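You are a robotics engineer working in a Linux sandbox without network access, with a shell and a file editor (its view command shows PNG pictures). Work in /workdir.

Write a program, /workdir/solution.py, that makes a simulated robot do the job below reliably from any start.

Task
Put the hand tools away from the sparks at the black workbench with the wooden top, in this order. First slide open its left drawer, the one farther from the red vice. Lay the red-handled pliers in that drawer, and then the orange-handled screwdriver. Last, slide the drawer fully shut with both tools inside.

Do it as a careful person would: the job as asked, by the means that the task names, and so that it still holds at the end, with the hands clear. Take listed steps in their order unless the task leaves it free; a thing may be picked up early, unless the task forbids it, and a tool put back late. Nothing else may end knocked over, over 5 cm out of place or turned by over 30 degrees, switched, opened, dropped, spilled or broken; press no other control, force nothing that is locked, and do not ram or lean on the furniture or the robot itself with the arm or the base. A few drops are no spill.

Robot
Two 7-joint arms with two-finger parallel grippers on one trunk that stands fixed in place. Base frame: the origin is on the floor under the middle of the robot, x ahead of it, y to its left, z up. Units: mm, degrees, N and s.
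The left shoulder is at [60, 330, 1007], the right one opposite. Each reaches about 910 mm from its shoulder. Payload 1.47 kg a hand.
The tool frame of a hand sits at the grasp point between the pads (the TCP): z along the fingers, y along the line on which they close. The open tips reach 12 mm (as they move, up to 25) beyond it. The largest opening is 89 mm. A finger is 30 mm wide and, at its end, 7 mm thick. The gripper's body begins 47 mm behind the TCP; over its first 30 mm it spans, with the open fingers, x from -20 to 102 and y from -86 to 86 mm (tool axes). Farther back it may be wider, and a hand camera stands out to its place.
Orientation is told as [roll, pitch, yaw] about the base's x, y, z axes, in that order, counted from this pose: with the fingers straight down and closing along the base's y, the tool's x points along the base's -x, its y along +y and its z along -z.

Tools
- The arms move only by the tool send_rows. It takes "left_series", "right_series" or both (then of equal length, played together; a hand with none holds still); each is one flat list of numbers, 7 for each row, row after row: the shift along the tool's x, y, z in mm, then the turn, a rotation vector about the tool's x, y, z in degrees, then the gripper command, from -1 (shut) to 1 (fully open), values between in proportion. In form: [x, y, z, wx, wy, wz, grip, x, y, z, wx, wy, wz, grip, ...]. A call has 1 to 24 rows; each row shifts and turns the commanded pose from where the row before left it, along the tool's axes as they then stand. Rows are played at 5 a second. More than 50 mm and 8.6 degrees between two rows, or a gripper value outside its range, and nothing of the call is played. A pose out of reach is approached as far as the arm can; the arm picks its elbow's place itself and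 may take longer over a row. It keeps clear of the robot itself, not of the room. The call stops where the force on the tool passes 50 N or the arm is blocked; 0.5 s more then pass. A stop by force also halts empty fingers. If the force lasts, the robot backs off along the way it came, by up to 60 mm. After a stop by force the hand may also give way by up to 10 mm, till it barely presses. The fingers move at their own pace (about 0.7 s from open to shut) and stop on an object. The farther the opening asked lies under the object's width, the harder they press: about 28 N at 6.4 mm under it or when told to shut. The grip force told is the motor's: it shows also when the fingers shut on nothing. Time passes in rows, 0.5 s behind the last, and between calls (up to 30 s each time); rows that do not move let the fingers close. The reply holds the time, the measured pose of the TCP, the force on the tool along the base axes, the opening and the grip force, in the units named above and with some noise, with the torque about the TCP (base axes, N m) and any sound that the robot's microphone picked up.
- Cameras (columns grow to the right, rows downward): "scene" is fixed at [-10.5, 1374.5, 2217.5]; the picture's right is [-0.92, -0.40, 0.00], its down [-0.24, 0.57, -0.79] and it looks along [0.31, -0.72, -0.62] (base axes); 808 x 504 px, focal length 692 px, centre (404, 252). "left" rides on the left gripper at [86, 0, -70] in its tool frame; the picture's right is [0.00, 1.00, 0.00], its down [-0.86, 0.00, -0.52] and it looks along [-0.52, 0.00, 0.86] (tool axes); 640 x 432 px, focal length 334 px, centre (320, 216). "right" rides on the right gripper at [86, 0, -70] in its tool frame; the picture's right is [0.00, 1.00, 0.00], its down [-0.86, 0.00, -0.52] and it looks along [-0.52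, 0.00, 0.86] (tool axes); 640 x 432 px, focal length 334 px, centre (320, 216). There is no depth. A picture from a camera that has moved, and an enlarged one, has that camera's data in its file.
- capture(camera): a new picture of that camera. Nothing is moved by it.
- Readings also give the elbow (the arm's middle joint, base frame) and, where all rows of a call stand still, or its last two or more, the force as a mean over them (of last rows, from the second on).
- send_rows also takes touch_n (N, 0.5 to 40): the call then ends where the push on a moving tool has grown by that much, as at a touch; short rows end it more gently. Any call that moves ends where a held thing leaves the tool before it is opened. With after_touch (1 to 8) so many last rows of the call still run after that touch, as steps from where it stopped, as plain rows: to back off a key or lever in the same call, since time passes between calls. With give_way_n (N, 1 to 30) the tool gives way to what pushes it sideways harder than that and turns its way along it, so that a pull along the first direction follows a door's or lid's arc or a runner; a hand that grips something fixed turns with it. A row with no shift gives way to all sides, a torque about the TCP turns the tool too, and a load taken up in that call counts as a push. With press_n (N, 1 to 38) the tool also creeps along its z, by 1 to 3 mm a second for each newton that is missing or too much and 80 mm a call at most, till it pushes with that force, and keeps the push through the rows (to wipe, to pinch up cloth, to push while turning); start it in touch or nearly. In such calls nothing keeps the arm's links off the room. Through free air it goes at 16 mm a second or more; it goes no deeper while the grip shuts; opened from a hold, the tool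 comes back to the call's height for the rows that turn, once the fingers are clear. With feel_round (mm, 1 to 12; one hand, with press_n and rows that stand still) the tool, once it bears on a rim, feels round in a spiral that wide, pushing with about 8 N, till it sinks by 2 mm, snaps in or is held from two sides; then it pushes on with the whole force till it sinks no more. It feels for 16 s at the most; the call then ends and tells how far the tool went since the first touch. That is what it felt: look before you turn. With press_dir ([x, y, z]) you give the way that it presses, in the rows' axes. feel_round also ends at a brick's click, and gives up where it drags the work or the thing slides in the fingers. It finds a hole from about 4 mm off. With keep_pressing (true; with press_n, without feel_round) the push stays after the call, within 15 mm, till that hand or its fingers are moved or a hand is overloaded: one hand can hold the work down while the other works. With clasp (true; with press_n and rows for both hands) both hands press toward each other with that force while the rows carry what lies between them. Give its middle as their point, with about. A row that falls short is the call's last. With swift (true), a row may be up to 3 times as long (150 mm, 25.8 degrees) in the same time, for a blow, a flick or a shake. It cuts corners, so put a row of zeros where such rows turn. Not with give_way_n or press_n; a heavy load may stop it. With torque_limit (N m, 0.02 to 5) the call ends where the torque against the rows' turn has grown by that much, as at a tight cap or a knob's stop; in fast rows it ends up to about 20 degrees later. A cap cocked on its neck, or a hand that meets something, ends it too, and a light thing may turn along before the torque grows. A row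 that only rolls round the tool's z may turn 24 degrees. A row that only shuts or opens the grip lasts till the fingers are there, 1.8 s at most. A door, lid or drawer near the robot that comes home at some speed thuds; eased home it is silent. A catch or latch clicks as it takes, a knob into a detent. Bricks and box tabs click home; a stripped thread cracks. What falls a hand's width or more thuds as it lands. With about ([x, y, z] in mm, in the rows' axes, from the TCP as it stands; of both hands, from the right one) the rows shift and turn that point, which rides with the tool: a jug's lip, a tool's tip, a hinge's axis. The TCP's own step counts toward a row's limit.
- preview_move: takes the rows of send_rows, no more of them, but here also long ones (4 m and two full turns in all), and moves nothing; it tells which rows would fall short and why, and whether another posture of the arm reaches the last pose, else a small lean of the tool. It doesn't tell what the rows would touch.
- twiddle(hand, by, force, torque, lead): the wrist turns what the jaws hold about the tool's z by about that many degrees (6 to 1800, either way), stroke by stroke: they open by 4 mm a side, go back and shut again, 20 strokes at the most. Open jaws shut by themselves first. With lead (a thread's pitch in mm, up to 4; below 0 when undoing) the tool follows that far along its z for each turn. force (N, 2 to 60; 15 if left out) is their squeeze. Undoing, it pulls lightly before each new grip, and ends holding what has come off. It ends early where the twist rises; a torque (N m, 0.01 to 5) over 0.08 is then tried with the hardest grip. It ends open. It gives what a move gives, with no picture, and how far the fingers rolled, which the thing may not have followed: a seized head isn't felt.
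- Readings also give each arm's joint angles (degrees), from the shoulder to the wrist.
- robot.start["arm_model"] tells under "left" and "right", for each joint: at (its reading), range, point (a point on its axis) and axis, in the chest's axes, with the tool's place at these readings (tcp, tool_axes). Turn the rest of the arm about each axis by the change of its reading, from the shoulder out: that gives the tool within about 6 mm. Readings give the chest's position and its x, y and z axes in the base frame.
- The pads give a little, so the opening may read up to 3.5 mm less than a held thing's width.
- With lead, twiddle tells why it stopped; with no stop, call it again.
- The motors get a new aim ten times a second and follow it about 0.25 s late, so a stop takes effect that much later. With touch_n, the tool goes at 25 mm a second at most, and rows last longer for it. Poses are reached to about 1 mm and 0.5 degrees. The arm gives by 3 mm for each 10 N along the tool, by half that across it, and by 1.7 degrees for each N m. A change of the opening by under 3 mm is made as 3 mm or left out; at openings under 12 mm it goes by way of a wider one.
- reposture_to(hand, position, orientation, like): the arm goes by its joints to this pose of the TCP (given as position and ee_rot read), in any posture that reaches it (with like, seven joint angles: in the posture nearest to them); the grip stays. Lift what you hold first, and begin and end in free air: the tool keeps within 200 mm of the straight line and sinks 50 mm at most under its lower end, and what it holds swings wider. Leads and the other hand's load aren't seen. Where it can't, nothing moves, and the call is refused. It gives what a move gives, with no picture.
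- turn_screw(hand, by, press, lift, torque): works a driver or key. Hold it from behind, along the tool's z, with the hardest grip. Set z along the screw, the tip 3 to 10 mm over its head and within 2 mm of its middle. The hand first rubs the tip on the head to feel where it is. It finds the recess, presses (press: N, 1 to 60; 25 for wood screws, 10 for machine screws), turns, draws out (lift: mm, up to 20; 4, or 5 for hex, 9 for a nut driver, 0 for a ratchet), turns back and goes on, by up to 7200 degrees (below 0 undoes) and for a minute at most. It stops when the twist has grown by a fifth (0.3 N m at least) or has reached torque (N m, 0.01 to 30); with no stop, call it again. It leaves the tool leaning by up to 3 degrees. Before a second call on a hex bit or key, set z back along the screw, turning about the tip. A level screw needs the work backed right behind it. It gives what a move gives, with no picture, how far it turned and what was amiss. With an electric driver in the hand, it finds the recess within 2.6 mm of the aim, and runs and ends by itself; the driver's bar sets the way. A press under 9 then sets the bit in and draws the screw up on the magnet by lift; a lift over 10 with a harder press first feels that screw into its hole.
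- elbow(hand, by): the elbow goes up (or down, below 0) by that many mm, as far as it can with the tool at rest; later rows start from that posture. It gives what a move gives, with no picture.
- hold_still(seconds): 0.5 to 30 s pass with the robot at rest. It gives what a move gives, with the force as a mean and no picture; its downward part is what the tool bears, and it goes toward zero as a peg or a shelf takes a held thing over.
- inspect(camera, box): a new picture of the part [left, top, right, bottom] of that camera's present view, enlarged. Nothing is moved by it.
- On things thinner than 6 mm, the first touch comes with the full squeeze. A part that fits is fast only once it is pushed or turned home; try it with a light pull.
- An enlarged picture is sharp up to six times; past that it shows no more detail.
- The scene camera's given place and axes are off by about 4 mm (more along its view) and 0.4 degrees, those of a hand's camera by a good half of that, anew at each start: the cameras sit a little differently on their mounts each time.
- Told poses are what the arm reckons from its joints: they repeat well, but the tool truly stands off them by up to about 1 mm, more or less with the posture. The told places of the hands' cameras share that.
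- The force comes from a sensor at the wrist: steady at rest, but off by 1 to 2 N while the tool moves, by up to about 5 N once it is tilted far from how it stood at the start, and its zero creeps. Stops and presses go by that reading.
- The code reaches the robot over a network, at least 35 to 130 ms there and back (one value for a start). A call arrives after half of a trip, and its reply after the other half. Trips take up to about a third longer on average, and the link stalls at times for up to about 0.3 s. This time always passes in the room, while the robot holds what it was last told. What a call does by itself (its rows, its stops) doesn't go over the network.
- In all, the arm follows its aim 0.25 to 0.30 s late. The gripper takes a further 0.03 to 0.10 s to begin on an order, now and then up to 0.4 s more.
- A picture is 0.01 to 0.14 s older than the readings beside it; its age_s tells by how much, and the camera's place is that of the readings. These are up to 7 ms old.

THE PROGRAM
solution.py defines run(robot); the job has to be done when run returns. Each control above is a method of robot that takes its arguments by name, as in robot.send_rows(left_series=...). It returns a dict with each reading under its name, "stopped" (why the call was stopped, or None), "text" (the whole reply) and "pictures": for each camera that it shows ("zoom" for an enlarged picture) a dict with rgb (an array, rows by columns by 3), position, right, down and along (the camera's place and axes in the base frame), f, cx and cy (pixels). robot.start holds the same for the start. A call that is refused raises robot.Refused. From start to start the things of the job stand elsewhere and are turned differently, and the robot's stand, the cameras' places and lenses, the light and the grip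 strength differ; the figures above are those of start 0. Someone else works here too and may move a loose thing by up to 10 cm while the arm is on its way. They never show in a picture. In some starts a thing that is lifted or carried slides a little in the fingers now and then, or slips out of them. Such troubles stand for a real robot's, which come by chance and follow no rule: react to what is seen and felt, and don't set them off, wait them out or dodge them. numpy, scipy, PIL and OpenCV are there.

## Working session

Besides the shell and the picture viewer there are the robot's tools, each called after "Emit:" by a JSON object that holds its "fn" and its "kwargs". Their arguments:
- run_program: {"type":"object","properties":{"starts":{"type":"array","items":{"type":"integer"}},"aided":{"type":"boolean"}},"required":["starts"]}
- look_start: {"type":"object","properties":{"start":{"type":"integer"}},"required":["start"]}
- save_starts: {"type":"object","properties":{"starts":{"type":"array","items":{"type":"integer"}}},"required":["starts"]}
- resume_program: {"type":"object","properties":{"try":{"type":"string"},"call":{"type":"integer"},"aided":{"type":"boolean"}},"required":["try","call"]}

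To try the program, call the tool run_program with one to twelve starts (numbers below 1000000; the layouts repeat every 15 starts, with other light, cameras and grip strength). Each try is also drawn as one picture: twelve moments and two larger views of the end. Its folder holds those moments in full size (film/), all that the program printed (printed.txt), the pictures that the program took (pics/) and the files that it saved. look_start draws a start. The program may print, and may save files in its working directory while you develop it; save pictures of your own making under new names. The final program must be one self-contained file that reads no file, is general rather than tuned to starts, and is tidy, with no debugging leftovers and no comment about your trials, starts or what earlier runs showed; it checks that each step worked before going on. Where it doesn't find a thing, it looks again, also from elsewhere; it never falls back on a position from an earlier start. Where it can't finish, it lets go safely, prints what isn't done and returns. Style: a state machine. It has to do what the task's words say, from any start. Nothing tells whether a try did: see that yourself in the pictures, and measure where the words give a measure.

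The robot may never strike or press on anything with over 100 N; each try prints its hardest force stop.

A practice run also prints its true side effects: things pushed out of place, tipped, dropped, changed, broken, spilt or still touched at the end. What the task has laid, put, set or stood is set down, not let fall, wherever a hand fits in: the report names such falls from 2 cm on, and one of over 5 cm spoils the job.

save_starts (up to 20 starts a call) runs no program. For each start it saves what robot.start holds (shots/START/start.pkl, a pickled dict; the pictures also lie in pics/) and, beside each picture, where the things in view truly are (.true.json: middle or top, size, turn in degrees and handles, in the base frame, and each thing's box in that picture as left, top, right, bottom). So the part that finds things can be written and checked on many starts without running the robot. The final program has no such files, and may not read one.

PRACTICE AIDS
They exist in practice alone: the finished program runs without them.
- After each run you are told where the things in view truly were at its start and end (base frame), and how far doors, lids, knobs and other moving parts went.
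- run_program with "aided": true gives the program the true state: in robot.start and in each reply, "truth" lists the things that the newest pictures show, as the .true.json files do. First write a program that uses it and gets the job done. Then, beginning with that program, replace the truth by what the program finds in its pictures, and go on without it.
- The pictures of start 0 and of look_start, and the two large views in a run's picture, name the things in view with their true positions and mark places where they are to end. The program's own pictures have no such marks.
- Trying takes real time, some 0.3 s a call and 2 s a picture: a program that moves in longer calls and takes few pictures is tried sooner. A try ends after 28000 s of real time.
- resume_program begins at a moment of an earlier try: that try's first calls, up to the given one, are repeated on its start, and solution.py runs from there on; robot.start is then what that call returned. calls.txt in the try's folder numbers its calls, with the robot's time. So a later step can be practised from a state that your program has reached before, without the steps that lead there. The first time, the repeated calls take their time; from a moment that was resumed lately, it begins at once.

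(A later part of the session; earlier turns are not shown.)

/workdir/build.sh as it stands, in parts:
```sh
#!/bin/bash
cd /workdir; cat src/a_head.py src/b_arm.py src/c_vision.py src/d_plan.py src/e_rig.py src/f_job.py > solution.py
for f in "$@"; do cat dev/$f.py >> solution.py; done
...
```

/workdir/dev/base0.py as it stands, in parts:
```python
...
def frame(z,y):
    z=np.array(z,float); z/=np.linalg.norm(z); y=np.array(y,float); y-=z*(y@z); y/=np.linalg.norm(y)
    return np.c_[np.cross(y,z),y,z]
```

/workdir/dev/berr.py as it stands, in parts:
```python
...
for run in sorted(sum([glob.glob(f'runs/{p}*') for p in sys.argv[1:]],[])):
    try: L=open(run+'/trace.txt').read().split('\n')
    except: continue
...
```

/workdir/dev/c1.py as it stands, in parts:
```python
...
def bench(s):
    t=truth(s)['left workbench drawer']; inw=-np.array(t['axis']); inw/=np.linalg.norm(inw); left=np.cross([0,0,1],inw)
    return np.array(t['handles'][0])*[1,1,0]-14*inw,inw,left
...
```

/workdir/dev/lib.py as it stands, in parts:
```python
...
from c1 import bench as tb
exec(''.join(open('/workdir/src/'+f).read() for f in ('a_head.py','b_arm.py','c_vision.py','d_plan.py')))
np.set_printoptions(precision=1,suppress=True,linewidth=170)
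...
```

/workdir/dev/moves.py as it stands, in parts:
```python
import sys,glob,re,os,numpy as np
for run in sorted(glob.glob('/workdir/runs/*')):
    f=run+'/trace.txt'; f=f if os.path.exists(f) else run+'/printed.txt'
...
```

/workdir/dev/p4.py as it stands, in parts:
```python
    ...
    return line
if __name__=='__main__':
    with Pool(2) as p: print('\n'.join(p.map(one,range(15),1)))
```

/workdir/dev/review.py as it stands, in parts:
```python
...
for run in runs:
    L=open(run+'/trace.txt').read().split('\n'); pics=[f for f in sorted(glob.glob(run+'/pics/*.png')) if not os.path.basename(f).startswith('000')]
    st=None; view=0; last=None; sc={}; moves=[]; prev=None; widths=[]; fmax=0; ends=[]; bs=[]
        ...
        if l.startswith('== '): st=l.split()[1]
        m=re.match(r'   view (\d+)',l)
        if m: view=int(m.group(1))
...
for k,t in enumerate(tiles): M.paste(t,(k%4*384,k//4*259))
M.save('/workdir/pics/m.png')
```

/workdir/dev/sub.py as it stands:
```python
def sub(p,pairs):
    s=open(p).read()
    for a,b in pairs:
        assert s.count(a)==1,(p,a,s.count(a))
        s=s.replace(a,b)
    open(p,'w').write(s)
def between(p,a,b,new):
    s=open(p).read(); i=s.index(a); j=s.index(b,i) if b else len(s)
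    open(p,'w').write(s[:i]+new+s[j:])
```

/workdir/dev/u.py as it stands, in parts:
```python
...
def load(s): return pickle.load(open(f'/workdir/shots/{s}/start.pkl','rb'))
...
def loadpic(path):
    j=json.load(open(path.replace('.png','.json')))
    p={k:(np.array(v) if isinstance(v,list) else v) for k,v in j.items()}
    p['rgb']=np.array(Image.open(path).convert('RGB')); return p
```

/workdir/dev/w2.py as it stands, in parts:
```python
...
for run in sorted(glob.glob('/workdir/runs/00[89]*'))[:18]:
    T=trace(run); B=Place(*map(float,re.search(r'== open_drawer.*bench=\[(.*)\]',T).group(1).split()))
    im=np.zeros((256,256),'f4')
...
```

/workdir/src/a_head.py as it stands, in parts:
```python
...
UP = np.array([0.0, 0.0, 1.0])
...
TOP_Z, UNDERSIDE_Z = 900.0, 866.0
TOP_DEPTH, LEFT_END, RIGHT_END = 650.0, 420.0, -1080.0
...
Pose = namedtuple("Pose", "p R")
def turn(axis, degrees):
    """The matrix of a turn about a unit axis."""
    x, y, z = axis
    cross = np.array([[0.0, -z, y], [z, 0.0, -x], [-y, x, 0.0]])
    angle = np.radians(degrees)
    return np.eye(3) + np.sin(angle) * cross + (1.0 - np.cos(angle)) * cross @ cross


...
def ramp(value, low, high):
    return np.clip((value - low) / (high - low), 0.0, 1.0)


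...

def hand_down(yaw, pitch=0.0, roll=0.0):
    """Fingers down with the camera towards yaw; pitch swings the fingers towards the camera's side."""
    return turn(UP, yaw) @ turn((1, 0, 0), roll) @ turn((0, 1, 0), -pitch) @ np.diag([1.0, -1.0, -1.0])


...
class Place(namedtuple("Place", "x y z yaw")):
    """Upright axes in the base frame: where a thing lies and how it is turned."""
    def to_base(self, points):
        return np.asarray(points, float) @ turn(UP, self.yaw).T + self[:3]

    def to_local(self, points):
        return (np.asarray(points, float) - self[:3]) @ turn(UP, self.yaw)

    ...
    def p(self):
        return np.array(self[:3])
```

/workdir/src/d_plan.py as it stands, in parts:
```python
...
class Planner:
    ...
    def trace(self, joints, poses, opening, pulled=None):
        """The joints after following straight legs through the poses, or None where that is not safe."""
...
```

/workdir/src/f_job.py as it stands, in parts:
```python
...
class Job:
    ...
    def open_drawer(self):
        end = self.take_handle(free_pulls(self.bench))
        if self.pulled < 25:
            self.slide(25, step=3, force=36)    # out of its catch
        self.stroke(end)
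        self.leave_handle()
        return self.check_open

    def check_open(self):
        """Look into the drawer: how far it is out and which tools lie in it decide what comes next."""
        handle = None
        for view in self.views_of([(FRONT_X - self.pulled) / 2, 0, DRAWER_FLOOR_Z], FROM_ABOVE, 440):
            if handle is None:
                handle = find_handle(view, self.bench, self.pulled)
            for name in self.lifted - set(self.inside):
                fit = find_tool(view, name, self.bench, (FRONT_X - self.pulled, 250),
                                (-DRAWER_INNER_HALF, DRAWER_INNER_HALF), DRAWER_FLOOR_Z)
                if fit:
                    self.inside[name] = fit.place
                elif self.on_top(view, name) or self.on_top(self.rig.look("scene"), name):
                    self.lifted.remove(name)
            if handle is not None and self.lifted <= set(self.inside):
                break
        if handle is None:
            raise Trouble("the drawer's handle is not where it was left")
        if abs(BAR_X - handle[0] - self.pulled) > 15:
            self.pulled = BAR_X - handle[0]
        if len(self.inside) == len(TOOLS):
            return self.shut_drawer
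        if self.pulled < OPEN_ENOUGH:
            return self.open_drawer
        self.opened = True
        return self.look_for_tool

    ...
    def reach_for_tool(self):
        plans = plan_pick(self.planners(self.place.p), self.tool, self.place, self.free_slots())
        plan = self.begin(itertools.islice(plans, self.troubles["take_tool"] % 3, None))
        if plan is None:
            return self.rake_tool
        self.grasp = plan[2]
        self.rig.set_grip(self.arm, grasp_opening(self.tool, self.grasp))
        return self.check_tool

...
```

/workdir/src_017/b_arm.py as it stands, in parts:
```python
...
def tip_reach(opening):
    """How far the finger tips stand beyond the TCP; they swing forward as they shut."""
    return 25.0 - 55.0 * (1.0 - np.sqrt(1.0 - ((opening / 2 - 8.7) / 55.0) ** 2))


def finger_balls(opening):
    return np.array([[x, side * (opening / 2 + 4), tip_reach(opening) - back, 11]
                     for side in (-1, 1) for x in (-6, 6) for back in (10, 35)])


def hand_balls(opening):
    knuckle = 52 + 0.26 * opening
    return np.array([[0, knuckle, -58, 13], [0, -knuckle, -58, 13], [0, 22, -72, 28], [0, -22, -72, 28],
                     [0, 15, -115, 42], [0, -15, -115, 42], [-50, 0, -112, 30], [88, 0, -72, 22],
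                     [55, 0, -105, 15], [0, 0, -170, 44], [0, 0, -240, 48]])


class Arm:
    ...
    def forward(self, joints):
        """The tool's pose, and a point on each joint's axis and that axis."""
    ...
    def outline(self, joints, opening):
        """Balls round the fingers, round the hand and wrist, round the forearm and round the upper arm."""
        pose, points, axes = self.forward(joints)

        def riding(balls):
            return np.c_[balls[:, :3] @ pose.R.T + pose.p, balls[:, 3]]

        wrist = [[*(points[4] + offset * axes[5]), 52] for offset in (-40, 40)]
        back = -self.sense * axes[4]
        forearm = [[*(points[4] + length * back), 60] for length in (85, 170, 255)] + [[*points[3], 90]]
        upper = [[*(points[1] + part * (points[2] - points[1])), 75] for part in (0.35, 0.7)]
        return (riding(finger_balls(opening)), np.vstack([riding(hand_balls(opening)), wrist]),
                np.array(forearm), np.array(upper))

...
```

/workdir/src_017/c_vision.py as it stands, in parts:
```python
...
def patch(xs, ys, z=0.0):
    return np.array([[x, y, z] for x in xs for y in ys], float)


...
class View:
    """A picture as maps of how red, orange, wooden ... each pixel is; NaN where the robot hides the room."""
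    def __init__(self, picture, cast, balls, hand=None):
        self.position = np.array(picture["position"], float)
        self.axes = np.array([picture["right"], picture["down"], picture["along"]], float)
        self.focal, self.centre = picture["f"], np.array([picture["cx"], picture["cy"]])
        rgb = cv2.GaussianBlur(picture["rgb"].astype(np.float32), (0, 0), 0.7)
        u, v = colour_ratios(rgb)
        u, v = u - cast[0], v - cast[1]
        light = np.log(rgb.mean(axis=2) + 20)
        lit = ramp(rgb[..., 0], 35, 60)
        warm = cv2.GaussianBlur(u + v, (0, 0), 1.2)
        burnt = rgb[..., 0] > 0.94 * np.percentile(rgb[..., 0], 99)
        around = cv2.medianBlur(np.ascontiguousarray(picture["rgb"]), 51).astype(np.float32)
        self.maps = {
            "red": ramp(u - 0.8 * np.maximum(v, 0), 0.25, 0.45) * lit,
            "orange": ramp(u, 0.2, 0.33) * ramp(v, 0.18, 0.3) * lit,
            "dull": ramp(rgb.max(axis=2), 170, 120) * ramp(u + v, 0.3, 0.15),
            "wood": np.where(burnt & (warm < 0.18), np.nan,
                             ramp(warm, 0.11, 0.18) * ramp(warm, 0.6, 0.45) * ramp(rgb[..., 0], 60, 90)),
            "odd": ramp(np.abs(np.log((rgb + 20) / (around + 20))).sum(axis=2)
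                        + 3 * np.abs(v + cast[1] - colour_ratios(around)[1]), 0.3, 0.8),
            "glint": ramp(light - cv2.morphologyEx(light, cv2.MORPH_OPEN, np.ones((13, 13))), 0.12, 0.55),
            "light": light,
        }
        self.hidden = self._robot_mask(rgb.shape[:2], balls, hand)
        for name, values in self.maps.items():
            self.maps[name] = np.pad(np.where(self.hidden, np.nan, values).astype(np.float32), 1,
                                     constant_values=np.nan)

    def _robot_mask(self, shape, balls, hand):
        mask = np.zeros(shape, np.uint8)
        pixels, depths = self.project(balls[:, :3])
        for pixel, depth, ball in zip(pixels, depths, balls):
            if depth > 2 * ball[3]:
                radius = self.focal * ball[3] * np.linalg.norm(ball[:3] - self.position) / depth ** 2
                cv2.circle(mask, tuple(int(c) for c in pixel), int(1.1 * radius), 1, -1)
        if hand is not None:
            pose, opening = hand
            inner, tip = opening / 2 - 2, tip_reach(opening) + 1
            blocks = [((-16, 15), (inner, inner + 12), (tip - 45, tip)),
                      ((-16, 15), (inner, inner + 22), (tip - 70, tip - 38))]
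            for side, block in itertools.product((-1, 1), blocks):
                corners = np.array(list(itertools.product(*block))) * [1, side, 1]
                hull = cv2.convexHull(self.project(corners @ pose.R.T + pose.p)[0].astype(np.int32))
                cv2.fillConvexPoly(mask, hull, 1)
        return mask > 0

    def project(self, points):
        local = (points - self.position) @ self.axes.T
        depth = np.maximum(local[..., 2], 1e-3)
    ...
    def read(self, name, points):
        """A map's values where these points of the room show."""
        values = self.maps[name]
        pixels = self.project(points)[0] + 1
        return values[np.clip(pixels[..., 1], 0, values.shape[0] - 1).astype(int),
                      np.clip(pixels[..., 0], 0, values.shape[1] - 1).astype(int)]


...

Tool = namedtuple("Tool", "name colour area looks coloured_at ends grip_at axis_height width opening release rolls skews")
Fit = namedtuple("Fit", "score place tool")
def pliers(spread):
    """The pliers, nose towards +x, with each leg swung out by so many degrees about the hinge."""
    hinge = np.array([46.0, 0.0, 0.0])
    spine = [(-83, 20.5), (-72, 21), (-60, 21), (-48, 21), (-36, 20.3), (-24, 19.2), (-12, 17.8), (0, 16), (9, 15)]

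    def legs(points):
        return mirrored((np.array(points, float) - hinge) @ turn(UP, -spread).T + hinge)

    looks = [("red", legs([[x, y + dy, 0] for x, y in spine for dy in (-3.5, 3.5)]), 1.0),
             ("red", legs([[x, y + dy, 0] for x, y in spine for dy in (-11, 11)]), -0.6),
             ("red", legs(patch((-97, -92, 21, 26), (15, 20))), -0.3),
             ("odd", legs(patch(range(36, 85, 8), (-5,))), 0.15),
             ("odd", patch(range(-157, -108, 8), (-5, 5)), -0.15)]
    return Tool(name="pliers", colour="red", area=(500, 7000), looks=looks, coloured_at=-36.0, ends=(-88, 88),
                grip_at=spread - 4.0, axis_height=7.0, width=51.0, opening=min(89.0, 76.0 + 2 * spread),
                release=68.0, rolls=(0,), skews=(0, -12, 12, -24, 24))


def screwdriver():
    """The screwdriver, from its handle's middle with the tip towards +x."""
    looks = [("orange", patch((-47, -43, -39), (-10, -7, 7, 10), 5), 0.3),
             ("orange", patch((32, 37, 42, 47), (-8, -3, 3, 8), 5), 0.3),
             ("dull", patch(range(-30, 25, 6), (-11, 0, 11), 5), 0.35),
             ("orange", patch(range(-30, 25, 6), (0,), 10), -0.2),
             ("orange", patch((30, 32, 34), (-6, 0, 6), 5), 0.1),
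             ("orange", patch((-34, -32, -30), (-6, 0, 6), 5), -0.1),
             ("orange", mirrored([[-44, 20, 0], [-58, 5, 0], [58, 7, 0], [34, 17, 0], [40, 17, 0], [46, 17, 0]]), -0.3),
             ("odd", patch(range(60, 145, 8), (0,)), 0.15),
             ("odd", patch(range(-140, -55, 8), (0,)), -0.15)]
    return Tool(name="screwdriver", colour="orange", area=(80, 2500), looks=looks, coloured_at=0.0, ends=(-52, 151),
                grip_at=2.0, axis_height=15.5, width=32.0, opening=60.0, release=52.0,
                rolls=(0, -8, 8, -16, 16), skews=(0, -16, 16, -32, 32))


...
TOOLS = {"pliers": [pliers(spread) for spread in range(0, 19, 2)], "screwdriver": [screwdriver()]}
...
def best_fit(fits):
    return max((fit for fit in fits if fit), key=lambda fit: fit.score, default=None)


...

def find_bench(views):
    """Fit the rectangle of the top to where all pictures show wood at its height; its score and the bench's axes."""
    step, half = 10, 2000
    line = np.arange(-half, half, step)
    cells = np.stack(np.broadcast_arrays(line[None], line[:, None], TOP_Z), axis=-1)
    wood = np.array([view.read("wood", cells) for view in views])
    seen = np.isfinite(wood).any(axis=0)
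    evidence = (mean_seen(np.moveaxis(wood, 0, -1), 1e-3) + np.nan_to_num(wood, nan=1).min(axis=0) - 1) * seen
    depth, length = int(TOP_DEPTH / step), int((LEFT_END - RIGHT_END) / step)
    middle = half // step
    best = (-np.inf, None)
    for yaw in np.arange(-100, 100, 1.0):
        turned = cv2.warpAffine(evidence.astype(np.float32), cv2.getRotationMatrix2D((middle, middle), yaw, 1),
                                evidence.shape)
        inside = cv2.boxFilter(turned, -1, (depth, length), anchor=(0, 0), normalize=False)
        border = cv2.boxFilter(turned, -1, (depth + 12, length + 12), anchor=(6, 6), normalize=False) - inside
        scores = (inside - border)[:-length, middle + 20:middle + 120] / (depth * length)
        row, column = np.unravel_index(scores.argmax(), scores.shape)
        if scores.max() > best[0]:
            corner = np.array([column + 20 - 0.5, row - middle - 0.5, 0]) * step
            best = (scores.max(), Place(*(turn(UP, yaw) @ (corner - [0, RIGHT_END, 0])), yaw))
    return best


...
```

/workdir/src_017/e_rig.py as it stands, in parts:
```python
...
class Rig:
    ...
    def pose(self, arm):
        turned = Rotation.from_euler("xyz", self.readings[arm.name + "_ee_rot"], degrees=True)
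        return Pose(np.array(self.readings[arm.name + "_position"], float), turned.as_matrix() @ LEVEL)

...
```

```bash
cd /workdir && cat > /tmp/e2.py <<'EOF'
import sys; sys.path.insert(0,'/workdir/dev')
from sub import *
sub('/workdir/src/a_head.py',[('''def hand_down(''','''def placed(balls, pose):
    """Balls (x, y, z, radius) given in a pose's axes, in the base frame."""
    return np.c_[balls[:, :3] @ pose.R.T + pose.p, balls[:, 3]]


def hand_down('''),
('''        return np.asarray(points, float) @ turn(UP, self.yaw).T + self[:3]''','''        return np.asarray(points, float) @ self.R.T + self.p'''),
('''        return (np.asarray(points, float) - self[:3]) @ turn(UP, self.yaw)''','''        return (np.asarray(points, float) - self.p) @ self.R'''),
('''        return np.array(self[:3])
''','''        return np.array(self[:3])

    @property
    def R(self):
        return turn(UP, self.yaw)
''')])
sub('/workdir/src/b_arm.py',[('''        pose, points, axes = self.forward(joints)

        def riding(balls):
            return np.c_[balls[:, :3] @ pose.R.T + pose.p, balls[:, 3]]

''','''        pose, points, axes = self.forward(joints)
'''),('''        return (riding(finger_balls(opening)), np.vstack([riding(hand_balls(opening)), wrist]),''','''        return (placed(finger_balls(opening), pose), np.vstack([placed(hand_balls(opening), pose), wrist]),'''),
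('''    return np.array([[x, side * (opening / 2 + 4), tip_reach(opening) - back, 11]
                     for side in (-1, 1) for x in (-6, 6) for back in (10, 35)])
''','''    return np.array([[x, side * (opening / 2 + out), tip_reach(opening) - back, radius]
                     for side in (-1, 1) for x in (-7, 7)
                     for back, out, radius in ((7, 3, 8), (21, 4, 9), (36, 7, 11), (56, 13, 12))])
''')])
sub('/workdir/src/c_vision.py',[
('''        self.hidden = self._robot_mask(rgb.shape[:2], balls, hand)
        for name, values in self.maps.items():
            self.maps[name] = np.pad(np.where(self.hidden, np.nan, values).astype(np.float32), 1,
                                     constant_values=np.nan)

    def _robot_mask(self, shape, balls, hand):
        mask = np.zeros(shape, np.uint8)
''','''        self.maps = {name: np.pad(values.astype(np.float32), 1, constant_values=np.nan)
                     for name, values in self.maps.items()}
        self.hide(balls, hand)

    def hide(self, balls, hand=None):
        """Blank out what lies behind these balls, and behind the fingers of the hand (pose, opening)."""
        mask = np.zeros(self.maps["light"].shape, np.uint8)
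'''),
('''                cv2.circle(mask, tuple(int(c) for c in pixel), int(1.1 * radius), 1, -1)''','''                cv2.circle(mask, tuple(int(c) for c in pixel), round(1.1 * radius), 1, -1)'''),
('''        return mask > 0

    def project(self, points):
''','''        for values in self.maps.values():
            values[mask > 0] = np.nan

    def project(self, points):
'''),
('''self.focal, self.centre = picture["f"], np.array([picture["cx"], picture["cy"]])''','''self.focal, self.centre = picture["f"], np.array([picture["cx"], picture["cy"]]) + 1  # maps get a rim'''),
('''        pixels = self.project(points)[0] + 1
''','''        pixels = self.project(points)[0]
'''),
('''Tool = namedtuple("Tool", "name colour area looks coloured_at ends grip_at axis_height width opening release rolls skews")''',
'''Tool = namedtuple("Tool", "name colour area looks coloured_at body ends axis_height "
                          "grip_at width opening release rolls skews")'''),
('''    return Tool(name="pliers", colour="red", area=(500, 7000), looks=looks, coloured_at=-36.0, ends=(-88, 88),
                grip_at=spread - 4.0, axis_height=7.0, width=51.0, opening=min(89.0, 76.0 + 2 * spread),
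                release=68.0, rolls=(0,), skews=(0, -12, 12, -24, 24))''',
'''    body = legs([[x, y, 0] for x, y in spine + [(22, 10), (34, 6), (46, 6), (58, -5), (70, -4), (81, -2)]])
    return Tool(name="pliers", colour="red", area=(500, 7000), looks=looks, coloured_at=-36.0,
                body=np.c_[body, np.full(len(body), 7.0)], ends=(-88, 88), axis_height=7.0,
                grip_at=spread - 4.0, width=51.0, opening=min(89.0, 76.0 + 2 * spread), release=68.0,
                rolls=(0,), skews=(0, -12, 12, -24, 24))'''),
('''    return Tool(name="screwdriver", colour="orange", area=(80, 2500), looks=looks, coloured_at=0.0, ends=(-52, 151),
                grip_at=2.0, axis_height=15.5, width=32.0, opening=60.0, release=52.0,
''','''    body = [[x, 0, 0, 15.5] for x in range(-39, 40, 13)] + [[x, 0, -3, 4] for x in range(58, 149, 10)]
    return Tool(name="screwdriver", colour="orange", area=(80, 2500), looks=looks, coloured_at=0.0,
                body=np.array(body), ends=(-52, 151), axis_height=15.5,
                grip_at=2.0, width=32.0, opening=60.0, release=52.0,
'''),
('''def find_bench(views):''','''def find_clutter(views, bench, around):
    """Upright boxes round what stands on the top near a place: seen as no wood, and in no picture seen through."""
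    step, heights = 6, TOP_Z + np.arange(8, 80, 10)
    offsets = np.arange(-240, 241, step)
    feet = patch(offsets + around.x, offsets + around.y)
    x, y, _ = bench.to_local(feet).T
    feet = feet[(x > 15) & (y < LEFT_END - 15)]
    wood = np.array([view.read("wood", feet[:, None] + heights[:, None] * UP) for view in views])
    filled = np.logical_and.accumulate(~(wood > 0.3).any(axis=0), axis=1) & np.isfinite(wood).any(axis=0)
    tops = (filled * (heights + 5)).max(axis=1)
    feet, tops = feet[tops > 0], tops[tops > 0]
    return np.stack([feet + [-step, -step, TOP_Z], feet + [step, step, 0] + tops[:, None] * UP], axis=1)


def find_bench(views):''')])
EOF
python3 /tmp/e2.py; ./build.sh; cat > dev/cl.py <<'EOF'
"""cl.py RUNGLOB... : clutter maps at each first reach (lookout views) and after the first sight"""
import sys,glob,re,os,pickle,numpy as np,cv2
from PIL import Image
from u import loadpic
exec(''.join(open('/workdir/src/'+f).read() for f in ('a_head.py','b_arm.py','c_vision.py','d_plan.py')))
def cases(run):
    L=open(run+'/trace.txt').read().split('\n'); pics=[f for f in sorted(glob.glob(run+'/pics/*.png')) if not os.path.basename(f).startswith('000')]
    def view(n):
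        cam,cast,balls,hand=pickle.load(open(f'{run}/view_{n:03d}.pkl','rb'))
        return View(loadpic(pics[n-1]),cast,balls,hand and (Pose(*hand[0]),hand[1]))
    st=None; out=[]
    for l in L:
        if l.startswith('== '):
            st=l.split()[1]
            if st=='look_for_tool': cur=[]; out.append(cur)
        m=re.match(r'== open_drawer.*bench=\[(.*)\]',l)
        if m: B=Place(*np.array(m.group(1).split(),float))
        m=re.match(r'   view (\d+)',l)
        if m: n=int(m.group(1))
        m=re.match(r'   find_tool (\w+) z900 (-|([\d.]+) \[(.*)\] g=(.*))',l)
        if m and st in('look_for_tool','check_tool'):
            fit=None if m.group(2)=='-' else Fit(float(m.group(3)),Place(*np.array(m.group(4).split(),float)),[t for t in TOOLS[m.group(1)] if t.grip_at==float(m.group(5))][0])
            cur.append((st,n,fit))
    return B,view,out
def draw(boxes,fit,label):
    im=np.full((240,240,3),40,np.uint8); c=fit.place.p
    def px(p): return (int(120-(p[1]-c[1])/2),int(120-(p[0]-c[0])/2))
    for b in sorted(boxes,key=lambda b:b[1,2]):
        h=(b[1,2]-TOP_Z)/83; cv2.rectangle(im,px(b[0]),px(b[1]),(int(255*h),int(120+60*h),int(255*(1-h))),-1)
    for b in placed(fit.tool.body,fit.place): cv2.circle(im,px(b),int(b[3]/2),(255,60,60),-1)
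    for s in(-1,1): cv2.circle(im,px(fit.place.to_base([fit.tool.grip_at,s*(fit.tool.opening/2+4),0])),5,(255,255,255),1)
    cv2.putText(im,label,(2,12),0,0.4,(0,255,0)); return im
if __name__=='__main__':
    tiles=[]
    for run in sorted(sum([glob.glob('/workdir/runs/'+g) for g in sys.argv[1:]],[])):
        B,view,cs=cases(run); done=set()
        for cur in cs[:int(os.environ.get('N',9))]:
            far=[c for c in cur if c[0]=='look_for_tool']; near=[c for c in cur if c[0]=='check_tool' and c[2]][:1]
            fit=best_fit(c[2] for c in far)
            if not fit or (fit.tool.name in done and not os.environ.get('N')): continue
            done.add(fit.tool.name); V=[]
            for group in (far,near):
                if not group: continue
                fit=best_fit(c[2] for c in group)
                for c in group:
                    v=view(c[1]); v.hide(placed(fit.tool.body+[0,0,0,9],fit.place)); V.append(v)
                if group is far or os.environ.get('NEAR'): tiles.append(draw(find_clutter(V,B,fit.place),fit,run.split('start')[-1]+(' near' if group is near else '')))
    W=8; tiles+=[tiles[0]*0]*(-len(tiles)%W)
    Image.fromarray(np.vstack([np.hstack([np.pad(t,((1,1),(1,1),(0,0))) for t in tiles[i:i+W]]) for i in range(0,len(tiles),W)])).save('/workdir/pics/m.png')
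EOF
cd dev; time NEAR=1 python3 cl.py '018*'
```

```text
1318 solution.py
real	0m6.933s
user	0m6.670s
sys	0m0.313s
```

View /workdir/pics/m.png

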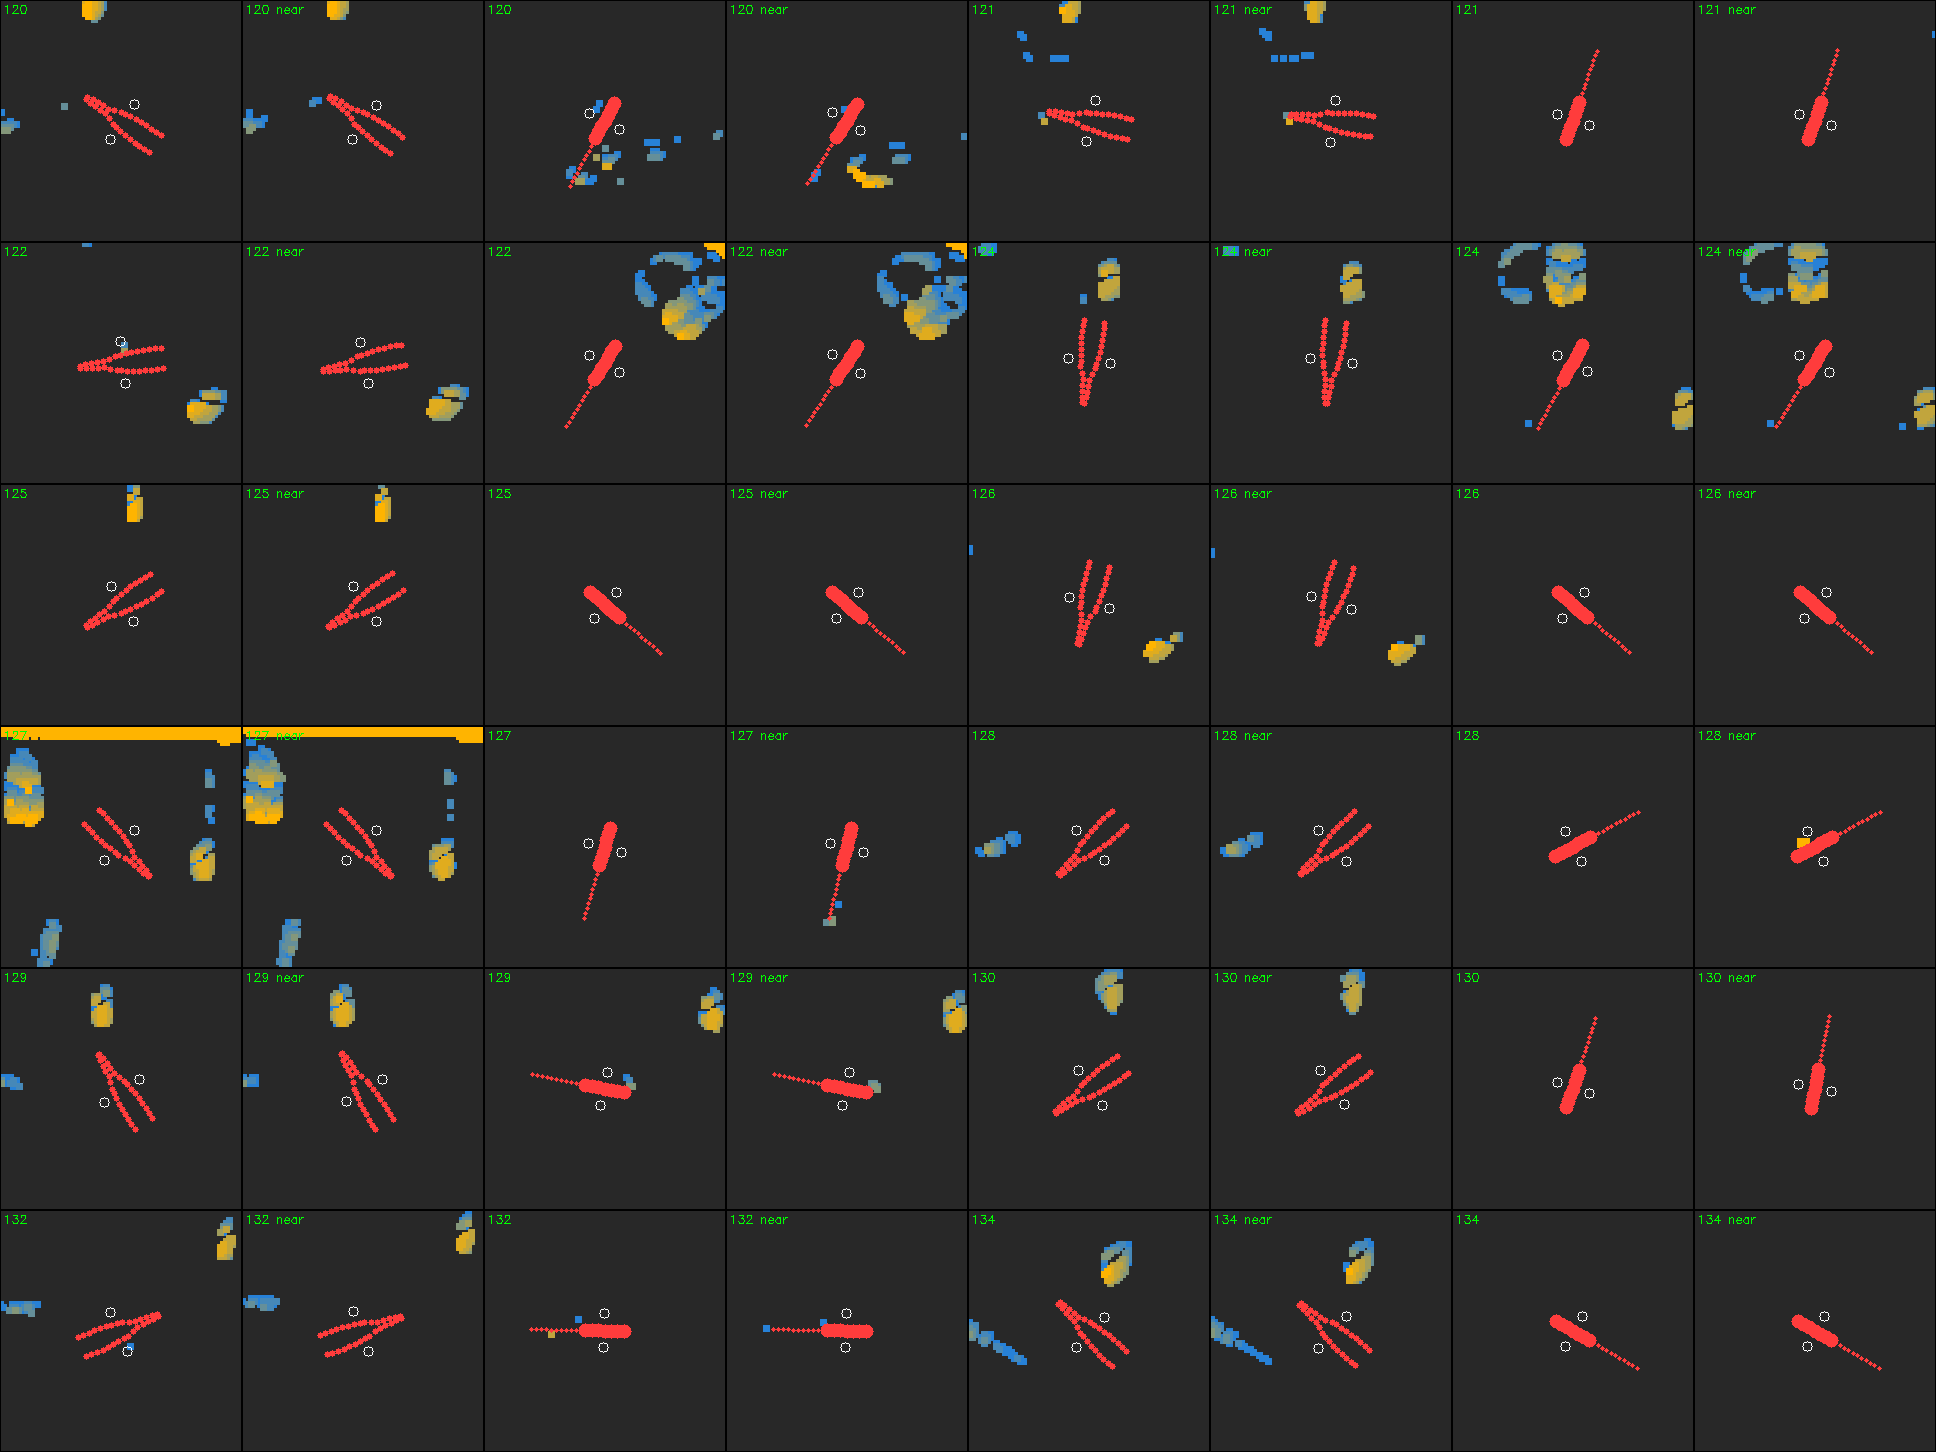

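```bash
cd /workdir && cat > /tmp/e3.py <<'EOF'
import sys; sys.path.insert(0,'/workdir/dev')
from sub import *
between('/workdir/src/c_vision.py','def find_clutter','def find_bench(views)','''def find_clutter(views, bench, around):
    """Upright boxes round what stands on the top near a place: where two pictures show no wood and none does."""
    step, heights = 5, np.arange(8, 80, 10)
    offsets = np.arange(-240, 241, step)
    feet = patch(offsets + around.x, offsets + around.y, TOP_Z)
    wood = np.array([view.read("wood", feet[:, None] + heights[:, None] * UP) for view in views])
    filled = np.logical_and.accumulate(~(wood > 0.3).any(axis=0), axis=1) & (np.isfinite(wood).sum(axis=0) > 1)
    tops = (filled * (heights + 5)).max(axis=1).astype(np.uint8).reshape(len(offsets), -1)
    for operation in (cv2.MORPH_CLOSE, cv2.MORPH_OPEN):
        tops = cv2.morphologyEx(tops, operation, np.ones((3, 3)))
    x, y, _ = bench.to_local(feet).T
    standing = (tops.ravel() > 0) & (x > 15) & (y < LEFT_END - 15)
    corner = [step + 1, step + 1, 0]
    return np.stack([feet - corner, feet + corner + tops.reshape(-1, 1) * UP], axis=1)[standing]


''')
EOF
python3 /tmp/e3.py; cd dev; time python3 cl.py '016*' '018*'
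```

```text
real	0m13.925s
user	0m13.600s
sys	0m0.432s
```

View /workdir/pics/m.png

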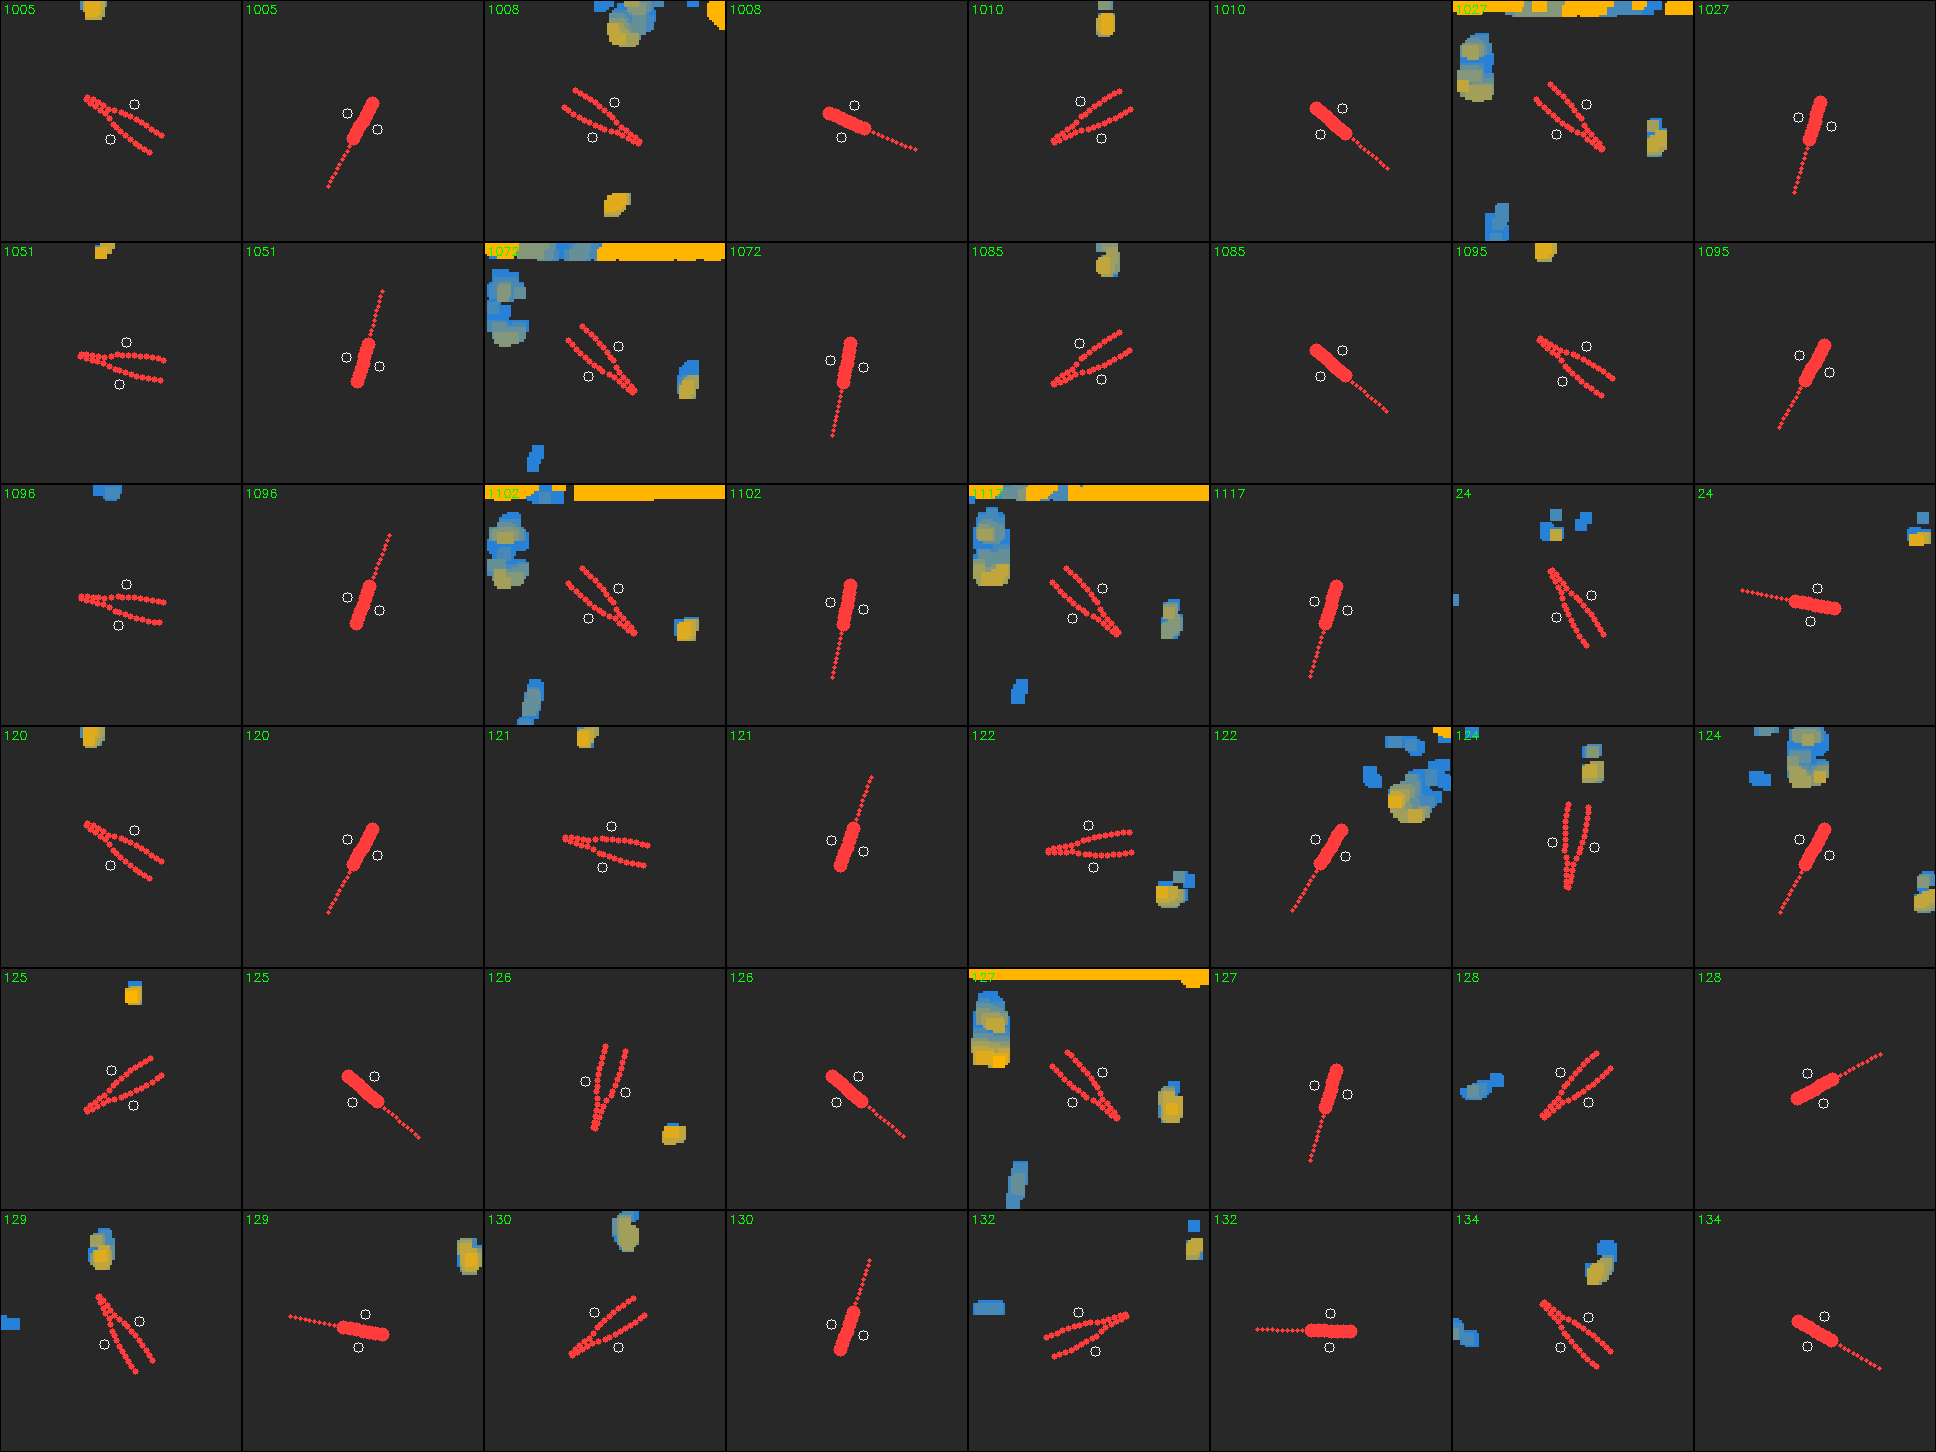

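```bash
cd /workdir && cat > /tmp/e4.py <<'EOF'
import sys; sys.path.insert(0,'/workdir/dev')
from sub import *
sub('/workdir/src/c_vision.py',[('''        self.maps = {
''','''        wood = ramp(warm, 0.11, 0.18) * ramp(warm, 0.6, 0.45) * ramp(rgb[..., 0], 60, 90)
        wood[burnt & (warm < 0.18)] = np.nan
        maps = {
'''),('''            "wood": np.where(burnt & (warm < 0.18), np.nan,
                             ramp(warm, 0.11, 0.18) * ramp(warm, 0.6, 0.45) * ramp(rgb[..., 0], 60, 90)),
''','''            "wood": wood,
            "bare": cv2.erode(np.nan_to_num(wood, nan=1), np.ones((5, 5))),
'''),('''        self.maps = {name: np.pad(values.astype(np.float32), 1, constant_values=np.nan)
                     for name, values in self.maps.items()}
''','''        self.maps = {name: np.pad(maps[name].astype(np.float32), 1, constant_values=np.nan) for name in maps}
'''),('''    wood = np.array([view.read("wood", feet[:, None] + heights[:, None] * UP) for view in views])
    filled = np.logical_and.accumulate(~(wood > 0.3).any(axis=0), axis=1) & (np.isfinite(wood).sum(axis=0) > 1)
''','''    bare = np.array([view.read("bare", feet[:, None] + heights[:, None] * UP) for view in views])
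    filled = np.logical_and.accumulate(~(bare > 0.3).any(axis=0), axis=1) & (np.isfinite(bare).sum(axis=0) > 1)
'''),('corner = [step + 1, step + 1, 0]','corner = [step, step, 0]')])
EOF
python3 /tmp/e4.py; cd dev; time python3 cl.py '016*' '018*'
```

```text
real	0m15.379s
user	0m15.131s
sys	0m0.440s
```

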